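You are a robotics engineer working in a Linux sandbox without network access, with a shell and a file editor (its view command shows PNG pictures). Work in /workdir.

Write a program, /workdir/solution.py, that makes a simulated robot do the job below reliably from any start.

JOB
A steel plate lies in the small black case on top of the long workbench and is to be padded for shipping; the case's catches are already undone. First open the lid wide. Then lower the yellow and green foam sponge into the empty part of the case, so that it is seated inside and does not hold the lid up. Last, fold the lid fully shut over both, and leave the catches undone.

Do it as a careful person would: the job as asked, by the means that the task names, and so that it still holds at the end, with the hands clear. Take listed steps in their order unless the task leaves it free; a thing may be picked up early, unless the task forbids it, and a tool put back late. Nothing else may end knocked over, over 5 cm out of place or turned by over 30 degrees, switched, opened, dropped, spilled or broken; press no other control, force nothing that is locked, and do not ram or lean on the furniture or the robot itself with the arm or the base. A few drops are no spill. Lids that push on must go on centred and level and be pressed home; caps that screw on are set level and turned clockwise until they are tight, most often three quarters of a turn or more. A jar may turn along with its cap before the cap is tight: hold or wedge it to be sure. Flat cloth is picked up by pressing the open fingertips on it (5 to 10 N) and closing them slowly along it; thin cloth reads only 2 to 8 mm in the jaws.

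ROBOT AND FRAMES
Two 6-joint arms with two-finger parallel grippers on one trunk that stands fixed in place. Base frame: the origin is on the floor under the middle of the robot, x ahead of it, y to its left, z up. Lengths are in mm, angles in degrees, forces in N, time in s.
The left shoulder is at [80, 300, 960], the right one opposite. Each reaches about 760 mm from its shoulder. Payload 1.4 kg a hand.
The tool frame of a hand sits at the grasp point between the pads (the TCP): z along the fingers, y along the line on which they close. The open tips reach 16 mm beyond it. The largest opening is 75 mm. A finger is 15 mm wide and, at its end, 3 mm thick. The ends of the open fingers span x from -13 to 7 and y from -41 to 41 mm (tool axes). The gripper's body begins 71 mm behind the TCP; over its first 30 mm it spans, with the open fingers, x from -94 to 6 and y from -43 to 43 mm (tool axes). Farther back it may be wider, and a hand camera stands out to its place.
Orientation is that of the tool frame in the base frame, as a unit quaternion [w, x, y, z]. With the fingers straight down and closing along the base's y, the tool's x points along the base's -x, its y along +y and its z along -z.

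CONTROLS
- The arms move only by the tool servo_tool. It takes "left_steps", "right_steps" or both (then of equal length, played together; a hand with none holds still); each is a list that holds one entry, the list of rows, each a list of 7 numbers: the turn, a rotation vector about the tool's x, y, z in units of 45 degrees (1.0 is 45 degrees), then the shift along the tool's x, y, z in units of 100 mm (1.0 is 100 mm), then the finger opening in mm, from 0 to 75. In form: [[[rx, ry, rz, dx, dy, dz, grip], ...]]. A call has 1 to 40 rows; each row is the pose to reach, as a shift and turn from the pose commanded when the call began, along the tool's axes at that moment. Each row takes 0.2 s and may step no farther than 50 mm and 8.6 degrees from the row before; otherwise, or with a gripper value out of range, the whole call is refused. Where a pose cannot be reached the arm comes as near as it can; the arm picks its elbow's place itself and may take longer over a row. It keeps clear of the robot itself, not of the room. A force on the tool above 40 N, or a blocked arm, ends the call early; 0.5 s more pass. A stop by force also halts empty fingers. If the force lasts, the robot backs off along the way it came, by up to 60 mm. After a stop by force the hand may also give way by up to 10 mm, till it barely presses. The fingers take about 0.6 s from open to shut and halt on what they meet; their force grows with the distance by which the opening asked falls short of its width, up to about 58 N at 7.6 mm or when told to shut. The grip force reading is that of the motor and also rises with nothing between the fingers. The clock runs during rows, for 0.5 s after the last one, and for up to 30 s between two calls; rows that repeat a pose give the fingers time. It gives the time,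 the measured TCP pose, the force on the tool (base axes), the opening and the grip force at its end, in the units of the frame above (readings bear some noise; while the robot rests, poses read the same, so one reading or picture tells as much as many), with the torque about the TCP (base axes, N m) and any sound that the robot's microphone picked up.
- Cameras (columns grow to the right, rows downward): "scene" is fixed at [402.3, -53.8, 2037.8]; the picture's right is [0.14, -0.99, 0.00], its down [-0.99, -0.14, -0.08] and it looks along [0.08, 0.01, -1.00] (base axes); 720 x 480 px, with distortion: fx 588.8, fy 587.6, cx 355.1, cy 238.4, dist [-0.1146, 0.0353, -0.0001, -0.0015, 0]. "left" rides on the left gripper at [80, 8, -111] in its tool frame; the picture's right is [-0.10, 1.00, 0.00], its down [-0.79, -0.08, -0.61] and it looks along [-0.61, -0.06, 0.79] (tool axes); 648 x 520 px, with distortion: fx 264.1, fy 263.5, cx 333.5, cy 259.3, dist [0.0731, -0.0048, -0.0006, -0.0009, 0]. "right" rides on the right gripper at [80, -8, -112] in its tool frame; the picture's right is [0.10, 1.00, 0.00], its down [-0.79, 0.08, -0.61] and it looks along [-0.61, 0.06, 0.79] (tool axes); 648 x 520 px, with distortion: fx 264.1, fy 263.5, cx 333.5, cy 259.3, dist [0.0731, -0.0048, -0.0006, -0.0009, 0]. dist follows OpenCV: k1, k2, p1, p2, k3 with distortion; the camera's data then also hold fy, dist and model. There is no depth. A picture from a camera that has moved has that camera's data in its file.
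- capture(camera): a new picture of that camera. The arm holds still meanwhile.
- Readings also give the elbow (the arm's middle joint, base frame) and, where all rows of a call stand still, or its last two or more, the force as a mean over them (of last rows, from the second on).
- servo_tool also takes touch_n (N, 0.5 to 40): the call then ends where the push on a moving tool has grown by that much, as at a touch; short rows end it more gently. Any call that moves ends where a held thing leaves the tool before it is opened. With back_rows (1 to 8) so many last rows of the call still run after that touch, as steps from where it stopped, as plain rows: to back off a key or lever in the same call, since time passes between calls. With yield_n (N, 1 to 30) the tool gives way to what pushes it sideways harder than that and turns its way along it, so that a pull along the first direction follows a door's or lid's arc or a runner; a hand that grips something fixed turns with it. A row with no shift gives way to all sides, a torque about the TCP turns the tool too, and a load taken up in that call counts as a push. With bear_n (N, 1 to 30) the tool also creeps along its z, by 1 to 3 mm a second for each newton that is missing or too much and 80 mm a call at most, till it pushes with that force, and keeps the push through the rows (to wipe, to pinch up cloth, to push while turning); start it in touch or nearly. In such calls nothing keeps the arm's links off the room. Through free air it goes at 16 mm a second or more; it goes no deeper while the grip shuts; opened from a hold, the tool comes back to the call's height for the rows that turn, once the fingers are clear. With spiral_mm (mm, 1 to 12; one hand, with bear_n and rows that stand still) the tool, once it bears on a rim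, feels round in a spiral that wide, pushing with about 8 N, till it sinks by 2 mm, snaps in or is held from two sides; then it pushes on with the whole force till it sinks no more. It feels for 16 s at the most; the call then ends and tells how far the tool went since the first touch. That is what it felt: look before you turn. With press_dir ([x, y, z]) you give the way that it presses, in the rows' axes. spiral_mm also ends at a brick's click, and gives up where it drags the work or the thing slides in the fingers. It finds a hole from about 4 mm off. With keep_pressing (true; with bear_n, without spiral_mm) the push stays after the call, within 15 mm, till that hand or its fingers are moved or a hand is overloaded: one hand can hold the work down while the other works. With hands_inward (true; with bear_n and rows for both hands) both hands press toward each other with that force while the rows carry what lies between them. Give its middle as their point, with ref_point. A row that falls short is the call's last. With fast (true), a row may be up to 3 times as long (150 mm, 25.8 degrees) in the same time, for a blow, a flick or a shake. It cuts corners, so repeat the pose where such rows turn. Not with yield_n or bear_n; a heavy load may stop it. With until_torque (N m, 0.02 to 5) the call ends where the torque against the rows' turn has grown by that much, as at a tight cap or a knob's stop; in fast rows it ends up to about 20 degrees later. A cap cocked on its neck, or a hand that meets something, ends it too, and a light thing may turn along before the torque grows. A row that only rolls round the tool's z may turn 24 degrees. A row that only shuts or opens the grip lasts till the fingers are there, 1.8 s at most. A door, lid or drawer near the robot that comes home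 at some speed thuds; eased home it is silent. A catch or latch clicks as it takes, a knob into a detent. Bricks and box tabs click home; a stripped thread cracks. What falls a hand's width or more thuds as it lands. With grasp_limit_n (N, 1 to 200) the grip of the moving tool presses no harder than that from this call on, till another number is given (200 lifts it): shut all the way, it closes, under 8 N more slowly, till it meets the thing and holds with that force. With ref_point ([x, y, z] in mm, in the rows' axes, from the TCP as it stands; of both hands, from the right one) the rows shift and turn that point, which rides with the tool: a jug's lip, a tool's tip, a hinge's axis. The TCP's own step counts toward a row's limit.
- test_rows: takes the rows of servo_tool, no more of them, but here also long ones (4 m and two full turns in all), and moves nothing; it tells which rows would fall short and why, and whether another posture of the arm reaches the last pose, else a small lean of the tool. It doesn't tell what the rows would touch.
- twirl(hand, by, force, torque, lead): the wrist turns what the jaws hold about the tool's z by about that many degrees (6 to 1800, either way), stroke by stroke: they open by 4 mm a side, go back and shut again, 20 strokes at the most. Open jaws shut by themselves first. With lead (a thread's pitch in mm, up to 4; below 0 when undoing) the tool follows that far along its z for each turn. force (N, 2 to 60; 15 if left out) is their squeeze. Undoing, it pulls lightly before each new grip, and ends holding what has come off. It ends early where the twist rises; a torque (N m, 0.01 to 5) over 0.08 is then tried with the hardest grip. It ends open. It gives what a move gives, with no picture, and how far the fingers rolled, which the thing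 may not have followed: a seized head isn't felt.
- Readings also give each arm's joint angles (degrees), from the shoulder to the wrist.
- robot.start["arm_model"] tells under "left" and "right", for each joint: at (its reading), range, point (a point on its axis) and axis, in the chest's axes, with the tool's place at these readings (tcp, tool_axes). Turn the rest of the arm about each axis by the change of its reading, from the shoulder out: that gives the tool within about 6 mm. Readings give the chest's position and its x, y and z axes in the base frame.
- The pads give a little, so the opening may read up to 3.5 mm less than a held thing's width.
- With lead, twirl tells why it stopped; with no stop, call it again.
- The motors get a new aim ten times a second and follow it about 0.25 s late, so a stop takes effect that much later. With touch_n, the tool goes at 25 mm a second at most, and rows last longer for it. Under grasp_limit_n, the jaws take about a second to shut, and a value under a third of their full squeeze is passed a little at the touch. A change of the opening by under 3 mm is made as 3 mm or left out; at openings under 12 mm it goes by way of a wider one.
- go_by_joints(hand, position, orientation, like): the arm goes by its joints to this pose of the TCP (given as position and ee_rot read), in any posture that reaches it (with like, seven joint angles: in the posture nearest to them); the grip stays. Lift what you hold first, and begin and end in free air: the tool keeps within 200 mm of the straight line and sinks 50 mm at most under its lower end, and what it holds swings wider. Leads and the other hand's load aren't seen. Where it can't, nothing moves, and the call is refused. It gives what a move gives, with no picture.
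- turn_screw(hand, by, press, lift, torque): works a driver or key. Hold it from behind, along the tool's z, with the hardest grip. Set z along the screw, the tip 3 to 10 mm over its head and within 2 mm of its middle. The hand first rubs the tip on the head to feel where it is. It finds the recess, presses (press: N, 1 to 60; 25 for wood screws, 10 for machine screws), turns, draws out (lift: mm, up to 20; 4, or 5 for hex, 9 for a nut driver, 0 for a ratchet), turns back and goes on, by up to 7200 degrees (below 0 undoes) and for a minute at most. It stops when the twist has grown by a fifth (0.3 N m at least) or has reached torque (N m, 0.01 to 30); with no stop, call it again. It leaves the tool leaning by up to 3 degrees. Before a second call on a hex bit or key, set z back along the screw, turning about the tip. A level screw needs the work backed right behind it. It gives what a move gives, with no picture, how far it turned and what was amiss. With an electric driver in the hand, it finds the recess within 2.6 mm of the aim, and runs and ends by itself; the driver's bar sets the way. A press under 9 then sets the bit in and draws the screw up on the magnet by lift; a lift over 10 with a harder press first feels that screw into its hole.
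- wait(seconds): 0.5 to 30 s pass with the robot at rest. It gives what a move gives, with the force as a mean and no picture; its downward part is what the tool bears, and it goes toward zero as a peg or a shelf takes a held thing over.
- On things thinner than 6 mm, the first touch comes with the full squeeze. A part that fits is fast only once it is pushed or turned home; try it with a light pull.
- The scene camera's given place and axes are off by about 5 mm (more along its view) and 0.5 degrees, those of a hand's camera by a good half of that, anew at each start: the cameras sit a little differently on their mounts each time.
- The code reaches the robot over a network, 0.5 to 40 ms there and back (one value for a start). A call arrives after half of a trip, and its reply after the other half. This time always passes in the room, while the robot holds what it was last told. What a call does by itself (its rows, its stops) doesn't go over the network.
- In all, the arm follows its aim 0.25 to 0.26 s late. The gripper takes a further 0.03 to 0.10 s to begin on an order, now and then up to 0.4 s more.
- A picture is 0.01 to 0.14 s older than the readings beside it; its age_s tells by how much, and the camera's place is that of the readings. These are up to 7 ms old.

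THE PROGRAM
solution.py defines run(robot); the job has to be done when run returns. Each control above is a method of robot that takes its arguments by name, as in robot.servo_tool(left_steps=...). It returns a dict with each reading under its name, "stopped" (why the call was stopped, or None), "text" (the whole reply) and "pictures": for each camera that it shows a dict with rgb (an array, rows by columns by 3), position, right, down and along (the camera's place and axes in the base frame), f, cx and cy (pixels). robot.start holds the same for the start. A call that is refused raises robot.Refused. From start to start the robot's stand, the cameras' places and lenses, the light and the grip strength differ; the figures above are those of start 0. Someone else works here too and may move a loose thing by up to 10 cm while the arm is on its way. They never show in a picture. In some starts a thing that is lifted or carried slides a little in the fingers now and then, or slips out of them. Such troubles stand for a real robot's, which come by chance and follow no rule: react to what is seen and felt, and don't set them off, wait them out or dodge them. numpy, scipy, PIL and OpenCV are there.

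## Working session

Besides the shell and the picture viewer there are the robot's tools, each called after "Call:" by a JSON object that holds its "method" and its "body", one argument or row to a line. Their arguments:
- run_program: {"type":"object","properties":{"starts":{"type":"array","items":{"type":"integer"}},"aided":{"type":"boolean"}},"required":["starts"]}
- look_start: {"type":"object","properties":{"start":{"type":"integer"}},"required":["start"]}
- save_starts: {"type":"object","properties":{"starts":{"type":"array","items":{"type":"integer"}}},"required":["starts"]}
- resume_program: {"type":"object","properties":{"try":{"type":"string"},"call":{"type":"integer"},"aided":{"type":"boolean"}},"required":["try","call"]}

Start 0 reads:
t: 0.0
left_position: [306.9, 300.4, 885.1]
left_ee_rot: [0.003, -0.001, 1.0, -0.003]
left_wrist_force: [0.2, 1.0, 0.0]
left_ft_torque: [0.02, -0.02, -0.01]
left_grip_width: 75.0
left_finger_force: 0.1
left_joint angles: [-0.2, 7.9, 0.0, 118.2, 53.6, 89.7, -0.2]
left_elbow: [116.0, 300.1, 1221.8]
right_position: [307.0, -299.0, 884.6]
right_ee_rot: [0.003, -0.002, 1.0, 0.004]
right_wrist_force: [0.0, -0.5, 0.3]
right_ft_torque: [0.03, 0.01, -0.03]
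right_grip_width: 75.0
right_finger_force: 0.0
right_joint angles: [0.0, 7.9, 0.0, 118.4, 53.4, 89.6, -0.3]
right_elbow: [116.1, -300.1, 1222.1]
chest position: [-0.1, -0.0, 960.0]
chest axes: [[1.0, 0.0, 0.0], [0.0, 1.0, 0.0], [0.0, 0.0, 1.0]]
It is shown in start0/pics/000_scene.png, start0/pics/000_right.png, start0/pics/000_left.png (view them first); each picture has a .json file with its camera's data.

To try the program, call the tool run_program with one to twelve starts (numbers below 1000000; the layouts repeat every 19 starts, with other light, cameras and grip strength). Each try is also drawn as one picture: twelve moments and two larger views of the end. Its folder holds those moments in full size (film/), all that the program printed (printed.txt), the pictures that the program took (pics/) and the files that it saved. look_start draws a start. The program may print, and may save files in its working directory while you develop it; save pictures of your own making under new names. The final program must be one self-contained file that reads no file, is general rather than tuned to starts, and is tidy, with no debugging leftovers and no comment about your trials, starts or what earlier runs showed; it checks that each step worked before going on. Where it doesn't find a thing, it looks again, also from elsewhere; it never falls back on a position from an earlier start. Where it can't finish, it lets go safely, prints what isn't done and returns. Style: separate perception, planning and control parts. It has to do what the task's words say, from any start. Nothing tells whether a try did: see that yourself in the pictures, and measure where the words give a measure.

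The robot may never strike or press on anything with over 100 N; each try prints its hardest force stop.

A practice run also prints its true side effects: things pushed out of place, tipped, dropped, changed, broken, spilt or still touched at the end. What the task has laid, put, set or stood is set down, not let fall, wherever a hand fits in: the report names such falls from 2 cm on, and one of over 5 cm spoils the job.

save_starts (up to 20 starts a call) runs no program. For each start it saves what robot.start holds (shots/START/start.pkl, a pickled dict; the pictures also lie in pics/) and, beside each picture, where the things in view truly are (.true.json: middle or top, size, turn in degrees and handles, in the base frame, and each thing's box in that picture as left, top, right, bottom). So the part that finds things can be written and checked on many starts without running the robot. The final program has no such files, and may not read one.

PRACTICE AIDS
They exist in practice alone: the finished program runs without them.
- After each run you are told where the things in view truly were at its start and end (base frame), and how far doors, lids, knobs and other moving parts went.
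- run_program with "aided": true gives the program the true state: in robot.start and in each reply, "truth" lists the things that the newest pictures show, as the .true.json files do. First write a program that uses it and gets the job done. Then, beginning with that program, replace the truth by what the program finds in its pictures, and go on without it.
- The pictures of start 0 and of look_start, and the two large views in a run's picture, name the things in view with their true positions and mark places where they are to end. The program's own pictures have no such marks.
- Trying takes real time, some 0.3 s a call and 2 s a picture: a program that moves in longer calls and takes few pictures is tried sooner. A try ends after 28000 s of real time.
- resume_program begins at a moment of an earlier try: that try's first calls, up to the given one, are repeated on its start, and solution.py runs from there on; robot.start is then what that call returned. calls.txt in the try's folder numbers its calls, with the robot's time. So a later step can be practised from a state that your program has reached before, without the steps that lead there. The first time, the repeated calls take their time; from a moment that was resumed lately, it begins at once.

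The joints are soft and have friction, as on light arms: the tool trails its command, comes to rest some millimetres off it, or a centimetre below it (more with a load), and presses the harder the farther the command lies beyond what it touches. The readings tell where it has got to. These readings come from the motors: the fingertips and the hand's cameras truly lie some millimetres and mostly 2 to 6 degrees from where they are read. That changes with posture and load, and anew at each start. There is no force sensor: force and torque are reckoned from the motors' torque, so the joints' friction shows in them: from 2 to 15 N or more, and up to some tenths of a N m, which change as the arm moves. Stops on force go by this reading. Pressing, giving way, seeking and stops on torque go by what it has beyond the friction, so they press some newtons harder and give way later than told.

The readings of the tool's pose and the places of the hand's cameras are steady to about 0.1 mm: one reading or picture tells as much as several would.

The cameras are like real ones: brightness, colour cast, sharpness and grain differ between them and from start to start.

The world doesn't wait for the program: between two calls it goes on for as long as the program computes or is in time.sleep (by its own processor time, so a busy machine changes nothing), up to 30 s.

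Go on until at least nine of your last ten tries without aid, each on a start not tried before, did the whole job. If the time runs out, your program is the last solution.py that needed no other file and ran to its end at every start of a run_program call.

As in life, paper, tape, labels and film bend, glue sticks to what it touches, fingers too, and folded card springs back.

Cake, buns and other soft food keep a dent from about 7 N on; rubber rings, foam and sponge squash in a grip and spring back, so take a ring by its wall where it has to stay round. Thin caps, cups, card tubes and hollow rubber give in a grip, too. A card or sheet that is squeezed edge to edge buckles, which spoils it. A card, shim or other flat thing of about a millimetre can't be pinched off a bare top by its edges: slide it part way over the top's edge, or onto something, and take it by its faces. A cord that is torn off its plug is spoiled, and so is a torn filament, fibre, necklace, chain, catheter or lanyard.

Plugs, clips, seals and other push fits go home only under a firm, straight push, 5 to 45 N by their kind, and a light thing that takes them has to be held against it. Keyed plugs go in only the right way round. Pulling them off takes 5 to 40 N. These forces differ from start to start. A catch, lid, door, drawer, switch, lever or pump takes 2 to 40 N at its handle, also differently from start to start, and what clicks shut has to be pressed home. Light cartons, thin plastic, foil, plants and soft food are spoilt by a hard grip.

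```bash
cd /workdir; ls -laR . | head -50; cat start0/pics/*.json; nproc; free -g; python3 -V
```

```text
.:
total 16
drwxr-xr-x  4 agent agent 4096 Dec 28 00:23 .
drwxr-xr-x 22 root  root  4096 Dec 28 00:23 ..
drwxr-xr-x  2 agent agent 4096 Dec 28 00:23 pics
drwxr-xr-x  3 agent agent 4096 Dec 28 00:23 start0

./pics:
total 8
drwxr-xr-x 2 agent agent 4096 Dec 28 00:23 .
drwxr-xr-x 4 agent agent 4096 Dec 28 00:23 ..

./start0:
total 12
drwxr-xr-x 3 agent agent 4096 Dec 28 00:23 .
drwxr-xr-x 4 agent agent 4096 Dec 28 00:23 ..
drwxr-xr-x 2 agent agent 4096 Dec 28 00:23 pics

./start0/pics:
total 1212
drwxr-xr-x 2 agent agent   4096 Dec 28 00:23 .
drwxr-xr-x 3 agent agent   4096 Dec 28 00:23 ..
-rw-r--r-- 1 agent agent    276 Jan  1  1970 000_left.json
-rw-r--r-- 1 agent agent 369293 Jan  1  1970 000_left.png
-rw-r--r-- 1 agent agent    275 Jan  1  1970 000_right.json
-rw-r--r-- 1 agent agent 432936 Jan  1  1970 000_right.png
-rw-r--r-- 1 agent agent    274 Jan  1  1970 000_scene.json
-rw-r--r-- 1 agent agent 411221 Jan  1  1970 000_scene.png
{"position": [226.4, 308.0, 996.4], "right": [0.0973, 0.9952, -0.0051], "down": [0.7837, -0.0734, 0.6168], "along": [0.6135, -0.064, -0.7871], "f": 264.1, "cx": 333.5, "cy": 259.3, "fy": 263.5, "dist": [0.0731, -0.0048, -0.0006, -0.0009, 0], "model": "radial", "age_s": 0.044}{"position": [226.1, -308.5, 995.2], "right": [-0.1003, 0.9949, 0.006], "down": [0.7829, 0.0751, 0.6176], "along": [0.6141, 0.0667, -0.7864], "f": 264.1, "cx": 333.5, "cy": 259.3, "fy": 263.5, "dist": [0.0731, -0.0048, -0.0006, -0.0009, 0], "model": "radial", "age_s": 0.016}{"position": [402.3, -53.8, 2037.8], "right": [0.1431, -0.9897, 0.0], "down": [-0.9862, -0.1426, -0.0839], "along": [0.083, 0.012, -0.9965], "f": 588.8, "cx": 355.1, "cy": 238.4, "fy": 587.6, "dist":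 [-0.1146, 0.0353, -0.0001, -0.0015, 0], "model": "radial", "age_s": 0.083}2
               total        used        free      shared  buff/cache   available
Mem:               3           0           3           0           0           3
Swap:              0           0           0
Python 3.13.15
```

View /workdir/start0/pics/000_scene.png

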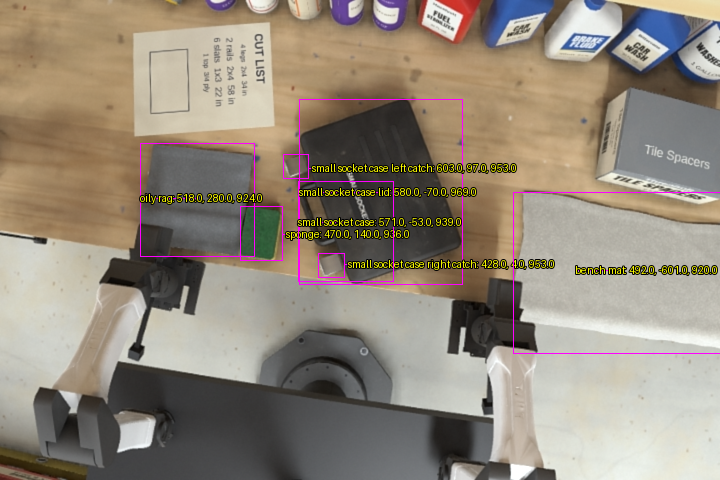

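View /workdir/start0/pics/000_right.png

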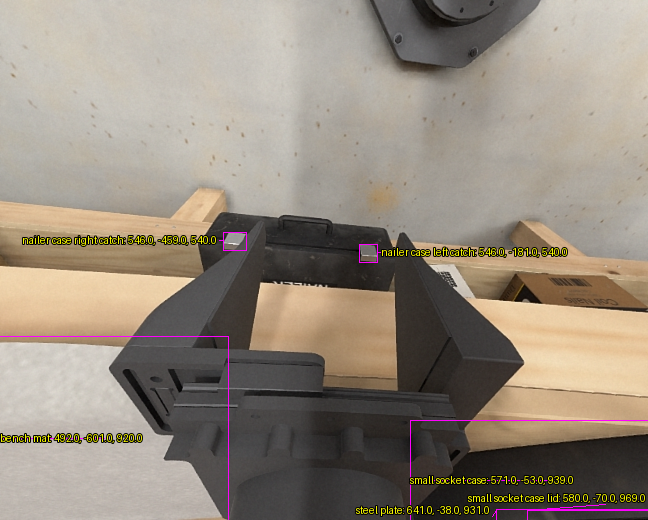

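View /workdir/start0/pics/000_left.png

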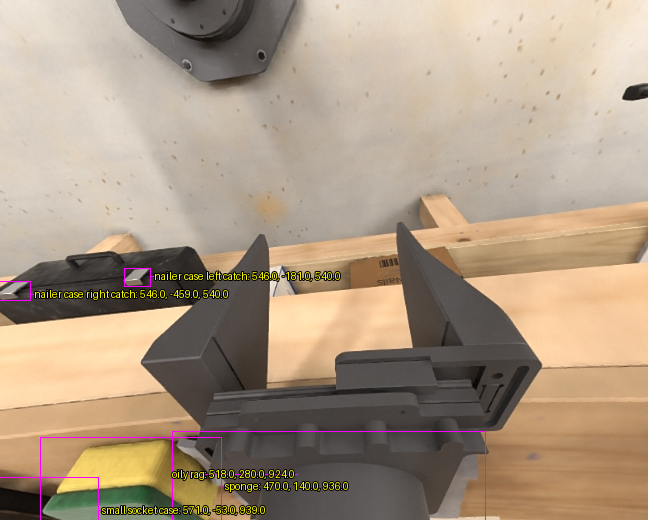

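Call:
{"method": "save_starts", "body": {
  "starts": [0,1,2,3,4,5,6,7,8,9,10,11,12,13,14,15,16,17,18]
}}

```text
shots/0: start.pkl, pics/000_scene.true.json, pics/000_right.true.json, pics/000_left.true.json
shots/1: start.pkl, pics/000_scene.true.json, pics/000_right.true.json, pics/000_left.true.json
shots/2: start.pkl, pics/000_scene.true.json, pics/000_right.true.json, pics/000_left.true.json
shots/3: start.pkl, pics/000_scene.true.json, pics/000_right.true.json, pics/000_left.true.json
shots/4: start.pkl, pics/000_scene.true.json, pics/000_right.true.json, pics/000_left.true.json
shots/5: start.pkl, pics/000_scene.true.json, pics/000_right.true.json, pics/000_left.true.json
shots/6: start.pkl, pics/000_scene.true.json, pics/000_right.true.json, pics/000_left.true.json
shots/7: start.pkl, pics/000_scene.true.json, pics/000_right.true.json, pics/000_left.true.json
shots/8: start.pkl, pics/000_scene.true.json, pics/000_right.true.json, pics/000_left.true.json
shots/9: start.pkl, pics/000_scene.true.json, pics/000_right.true.json, pics/000_left.true.json
shots/10: start.pkl, pics/000_scene.true.json, pics/000_right.true.json, pics/000_left.true.json
shots/11: start.pkl, pics/000_scene.true.json, pics/000_right.true.json, pics/000_left.true.json
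shots/12: start.pkl, pics/000_scene.true.json, pics/000_right.true.json, pics/000_left.true.json
shots/13: start.pkl, pics/000_scene.true.json, pics/000_right.true.json, pics/000_left.true.json
shots/14: start.pkl, pics/000_scene.true.json, pics/000_right.true.json, pics/000_left.true.json
shots/15: start.pkl, pics/000_scene.true.json, pics/000_right.true.json, pics/000_left.true.json
shots/16: start.pkl, pics/000_scene.true.json, pics/000_right.true.json, pics/000_left.true.json
shots/17: start.pkl, pics/000_scene.true.json, pics/000_right.true.json, pics/000_left.true.json
shots/18: start.pkl, pics/000_scene.true.json, pics/000_right.true.json, pics/000_left.true.json
```

```bash
cd /workdir; ls shots/0 shots/0/pics; cat shots/0/pics/000_scene.true.json; echo; cat shots/0/pics/000_right.true.json; echo; python3 -c "
import pickle,numpy as np
s=pickle.load(open('shots/0/start.pkl','rb'))
for k,v in s.items():
    if k=='pictures':
        for c,p in v.items(): print(c,{a:(b.shape if hasattr(b,'shape') and a=='rgb' else b) for a,b in p.items()})
    else: print(k,repr(v))
"; pip list 2>/dev/null
```

```text
shots/0:
pics
start.pkl

shots/0/pics:
000_left.json
000_left.png
000_left.true.json
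000_right.json
000_right.png
000_right.true.json
000_scene.json
000_scene.png
000_scene.true.json
{"time_s": 0.0, "things": [{"name": "small socket case lid", "centre": [580.0, -70.0, 969.0], "handles": [[528.0, 27.0, 969.0]], "moves": "turns", "axis": [0.88, 0.47, 0.0], "pivot": [632.0, -167.0, 958.0], "now": -0.0, "shut_open": [0.0, 105.0], "box": [299, 99, 462, 284]}, {"name": "sponge", "centre": [470.0, 140.0, 936.0], "corners": [[425.0, 110.0, 923.0], [515.0, 110.0, 923.0], [515.0, 170.0, 923.0], [425.0, 170.0, 923.0]], "top_z": 952.0, "box": [240, 206, 282, 260]}, {"name": "oily rag", "centre": [518.0, 280.0, 924.0], "corners": [[422.0, 179.0, 924.0], [619.0, 182.0, 923.0], [613.0, 382.0, 923.0], [417.0, 376.0, 925.0]], "top_z": 929.0, "own_corners": [[613.0, 382.0, 923.0], [417.0, 376.0, 925.0], [422.0, 179.0, 924.0], [619.0, 182.0, 923.0]], "lies_open": 1.0, "box": [140, 143, 254, 256]}, {"name": "small socket case right catch", "centre": [428.0, 4.0, 953.0], "handles": [[424.0, 13.0, 954.0]], "moves": "turns", "axis": [-0.88, -0.47, 0.0], "pivot": [439.0, -15.0, 948.0], "now": 80.0, "shut_open": [0.0, 80.0], "box": [318, 253, 344, 277]}, {"name": "bench mat", "centre": [492.0, -601.0, 920.0], "corners": [[377.0, -847.0, 892.0], [617.0, -848.0, 923.0], [624.0, -347.0, 923.0], [376.0, -347.0, 903.0]], "top_z": 926.0, "own_corners": [[624.0, -347.0, 923.0], [376.0, -347.0, 903.0], [377.0, -847.0, 892.0], [617.0, -848.0, 923.0]], "lies_open": 0.96, "box": [513, 192, 727, 353]}, {"name": "small socket case", "centre": [571.0, -53.0, 939.0], "size": [300.0, 258.0, 38.0], "yaw": -152.0, "tilt": 0, "foot_top_z": [920.0, 958.0], "handles": [[514.0, 54.0, 944.0]], "box": [298, 181, 393, 281]}, {"name": "small socket case left catch", "centre": [603.0, 97.0, 953.0], "handles":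 [[599.0, 106.0, 954.0]], "moves": "turns", "axis": [-0.88, -0.47, 0.0], "pivot": [613.0, 78.0, 948.0], "now": 80.0, "shut_open": [0.0, 80.0], "box": [283, 154, 308, 178]}, {"name": "steel plate", "centre": [641.0, -38.0, 931.0], "size": [200.0, 120.0, 12.0], "yaw": -62.0, "tilt": 0, "foot_top_z": [925.0, 937.0]}, {"name": "nailer case left catch", "centre": [546.0, -181.0, 540.0], "handles": [[545.0, -181.0, 550.0]], "moves": "turns", "axis": [0.0, -1.0, 0.0], "pivot": [545.0, -181.0, 518.0], "now": -0.0, "shut_open": [0.0, 80.0]}, {"name": "nailer case right catch", "centre": [546.0, -459.0, 540.0], "handles": [[545.0, -459.0, 550.0]], "moves": "turns", "axis": [0.0, -1.0, 0.0], "pivot": [545.0, -459.0, 518.0], "now": -0.0, "shut_open": [0.0, 80.0]}]}
{"time_s": 0.0, "things": [{"name": "small socket case lid", "centre": [580.0, -70.0, 969.0], "handles": [[528.0, 27.0, 969.0]], "moves": "turns", "axis": [0.88, 0.47, 0.0], "pivot": [632.0, -167.0, 958.0], "now": -0.0, "shut_open": [0.0, 105.0], "box": [527, 510, 684, 540]}, {"name": "sponge", "centre": [470.0, 140.0, 936.0], "corners": [[425.0, 110.0, 923.0], [515.0, 110.0, 923.0], [515.0, 170.0, 923.0], [425.0, 170.0, 923.0]], "top_z": 952.0}, {"name": "oily rag", "centre": [518.0, 280.0, 924.0], "corners": [[422.0, 179.0, 924.0], [619.0, 182.0, 923.0], [613.0, 382.0, 923.0], [417.0, 376.0, 925.0]], "top_z": 929.0, "own_corners": [[613.0, 382.0, 923.0], [417.0, 376.0, 925.0], [422.0, 179.0, 924.0], [619.0, 182.0, 923.0]], "lies_open": 1.0}, {"name": "small socket case right catch", "centre": [428.0, 4.0, 953.0], "handles": [[424.0, 13.0, 954.0]], "moves": "turns", "axis": [-0.88, -0.47, 0.0], "pivot": [439.0, -15.0, 948.0], "now": 80.0, "shut_open": [0.0, 80.0]}, {"name": "bench mat", "centre": [492.0, -601.0, 920.0],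 "corners": [[377.0, -847.0, 892.0], [617.0, -848.0, 923.0], [624.0, -347.0, 923.0], [376.0, -347.0, 903.0]], "top_z": 926.0, "own_corners": [[624.0, -347.0, 923.0], [376.0, -347.0, 903.0], [377.0, -847.0, 892.0], [617.0, -848.0, 923.0]], "lies_open": 0.96, "box": [-19, 336, 228, 535]}, {"name": "small socket case", "centre": [571.0, -53.0, 939.0], "size": [300.0, 258.0, 38.0], "yaw": -152.0, "tilt": 0, "foot_top_z": [920.0, 958.0], "handles": [[514.0, 54.0, 944.0]], "box": [410, 420, 684, 540]}, {"name": "small socket case left catch", "centre": [603.0, 97.0, 953.0], "handles": [[599.0, 106.0, 954.0]], "moves": "turns", "axis": [-0.88, -0.47, 0.0], "pivot": [613.0, 78.0, 948.0], "now": 80.0, "shut_open": [0.0, 80.0]}, {"name": "steel plate", "centre": [641.0, -38.0, 931.0], "size": [200.0, 120.0, 12.0], "yaw": -62.0, "tilt": 0, "foot_top_z": [925.0, 937.0], "box": [496, 509, 649, 537]}, {"name": "nailer case left catch", "centre": [546.0, -181.0, 540.0], "handles": [[545.0, -181.0, 550.0]], "moves": "turns", "axis": [0.0, -1.0, 0.0], "pivot": [545.0, -181.0, 518.0], "now": -0.0, "shut_open": [0.0, 80.0], "box": [359, 244, 377, 262]}, {"name": "nailer case right catch", "centre": [546.0, -459.0, 540.0], "handles": [[545.0, -459.0, 550.0]], "moves": "turns", "axis": [0.0, -1.0, 0.0], "pivot": [545.0, -459.0, 518.0], "now": -0.0, "shut_open": [0.0, 80.0], "box": [223, 232, 246, 250]}]}
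stopped None
text 't: 0.0\nleft_position: [306.9, 300.4, 885.1]\nleft_ee_rot: [0.003, -0.001, 1.0, -0.003]\nleft_wrist_force: [0.2, 1.0, 0.0]\nleft_ft_torque: [0.02, -0.02, -0.01]\nleft_grip_width: 75.0\nleft_finger_force: 0.1\nleft_joint angles: [-0.2, 7.9, 0.0, 118.2, 53.6, 89.7, -0.2]\nleft_elbow: [116.0, 300.1, 1221.8]\nright_position: [307.0, -299.0, 884.6]\nright_ee_rot: [0.003, -0.002, 1.0, 0.004]\nright_wrist_force: [0.0, -0.5, 0.3]\nright_ft_torque: [0.03, 0.01, -0.03]\nright_grip_width: 75.0\nright_finger_force: 0.0\nright_joint angles: [0.0, 7.9, 0.0, 118.4, 53.4, 89.6, -0.3]\nright_elbow: [116.1, -300.1, 1222.1]\nchest position: [-0.1, -0.0, 960.0]\nchest axes: [[1.0, 0.0, 0.0], [0.0, 1.0, 0.0], [0.0, 0.0, 1.0]]'
t 0.0
left_position [306.9, 300.4, 885.1]
left_ee_rot [0.003, -0.001, 1.0, -0.003]
left_wrist_force [0.2, 1.0, 0.0]
left_ft_torque [0.02, -0.02, -0.01]
left_grip_width 75.0
left_finger_force 0.1
left_joint angles [-0.2, 7.9, 0.0, 118.2, 53.6, 89.7, -0.2]
left_elbow [116.0, 300.1, 1221.8]
right_position [307.0, -299.0, 884.6]
right_ee_rot [0.003, -0.002, 1.0, 0.004]
right_wrist_force [0.0, -0.5, 0.3]
right_ft_torque [0.03, 0.01, -0.03]
right_grip_width 75.0
right_finger_force 0.0
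right_joint angles [0.0, 7.9, 0.0, 118.4, 53.4, 89.6, -0.3]
right_elbow [116.1, -300.1, 1222.1]
chest position [-0.1, -0.0, 960.0]
chest axes [[1.0, 0.0, 0.0], [0.0, 1.0, 0.0], [0.0, 0.0, 1.0]]
scene {'position': array([ 402.3,  -53.8, 2037.8]), 'right': array([ 0.1431, -0.9897,  0.    ]), 'down': array([-0.9862, -0.1426, -0.0839]), 'along': array([ 0.083 ,  0.012 , -0.9965]), 'f': 588.8, 'cx': 355.1, 'cy': 238.4, 'fy': 587.6, 'dist': array([-1.146e-01,  3.530e-02, -1.000e-04, -1.500e-03,  0.000e+00]), 'model': 'radial', 'age_s': 0.083, 'rgb': (480, 720, 3)}
right {'position': array([ 226.1, -308.5,  995.2]), 'right': array([-0.1003,  0.9949,  0.006 ]), 'down': array([0.7829, 0.0751, 0.6176]), 'along': array([ 0.6141,  0.0667, -0.7864]), 'f': 264.1, 'cx': 333.5, 'cy': 259.3, 'fy': 263.5, 'dist': array([ 0.0731, -0.0048, -0.0006, -0.0009,  0.    ]), 'model': 'radial', 'age_s': 0.016, 'rgb': (520, 648, 3)}
left {'position': array([226.4, 308. , 996.4]), 'right': array([ 0.0973,  0.9952, -0.0051]), 'down': array([ 0.7837, -0.0734,  0.6168]), 'along': array([ 0.6135, -0.064 , -0.7871]), 'f': 264.1, 'cx': 333.5, 'cy': 259.3, 'fy': 263.5, 'dist': array([ 0.0731, -0.0048, -0.0006, -0.0009,  0.    ]), 'model': 'radial', 'age_s': 0.044, 'rgb': (520, 648, 3)}
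arm_model {'left': {'at': [-0.24, 7.88, 0.0, 118.23, 53.58, 89.7, -0.17], 'range': [[-148.0, 173.0], [-88.0, 118.0], [0.0, 0.0], [2.0, 175.0], [-88.0, 88.0], [2.0, 178.0], [-118.0, 118.0]], 'point': [[60.0, 300.0, -40.9], [80.0, 300.1, 0.0], [80.0, 300.1, 0.0], [116.2, 300.2, 261.5], [349.5, 301.2, 165.6], [389.4, 301.4, 91.8], [350.0, 301.1, 56.3]], 'axis': [[0.0, 0.0, -1.0], [-0.0043, 1.0, 0.0], [0.0, 0.0, 0.0], [-0.0043, 1.0, 0.0], [-0.0043, 1.0, 0.0], [1.0, 0.0043, 0.0053], [-0.0054, 0.0052, 1.0]], 'slides': [False, False, False, False, False, False, False], 'tcp': [306.8, 300.3, -74.9], 'tool_axes': [[-1.0, -0.0013, -0.0054], [-0.0012, 1.0, -0.0052], [0.0054, -0.0052, -1.0]]}, 'right': {'at': [-0.04, 7.86, 0.0, 118.37, 53.4, 89.58, -0.26], 'range': [[-148.0, 173.0], [-88.0, 118.0], [0.0, 0.0], [2.0, 175.0], [-88.0, 88.0], [2.0, 178.0], [-118.0, 118.0]], 'point': [[60.0, -300.0, -40.9], [80.0, -300.0, 0.0], [80.0, -300.0, 0.0], [116.1, -300.0, 261.5], [349.2, -300.2, 165.1], [389.2, -300.2, 91.4], [349.9, -299.9, 55.8]], 'axis': [[0.0, 0.0, 1.0], [0.0007, 1.0, 0.0], [0.0, 0.0, 0.0], [0.0007, 1.0, 0.0], [0.0007, 1.0, 0.0], [-1.0, 0.0007, -0.0065], [0.0065, 0.0074, -1.0]], 'slides': [False, False, False, False, False, False, False], 'tcp': [306.8, -299.1, -75.5], 'tool_axes': [[-1.0, -0.0039, -0.0065], [-0.0039, 1.0, 0.0074], [0.0065, 0.0074, -1.0]]}}
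```

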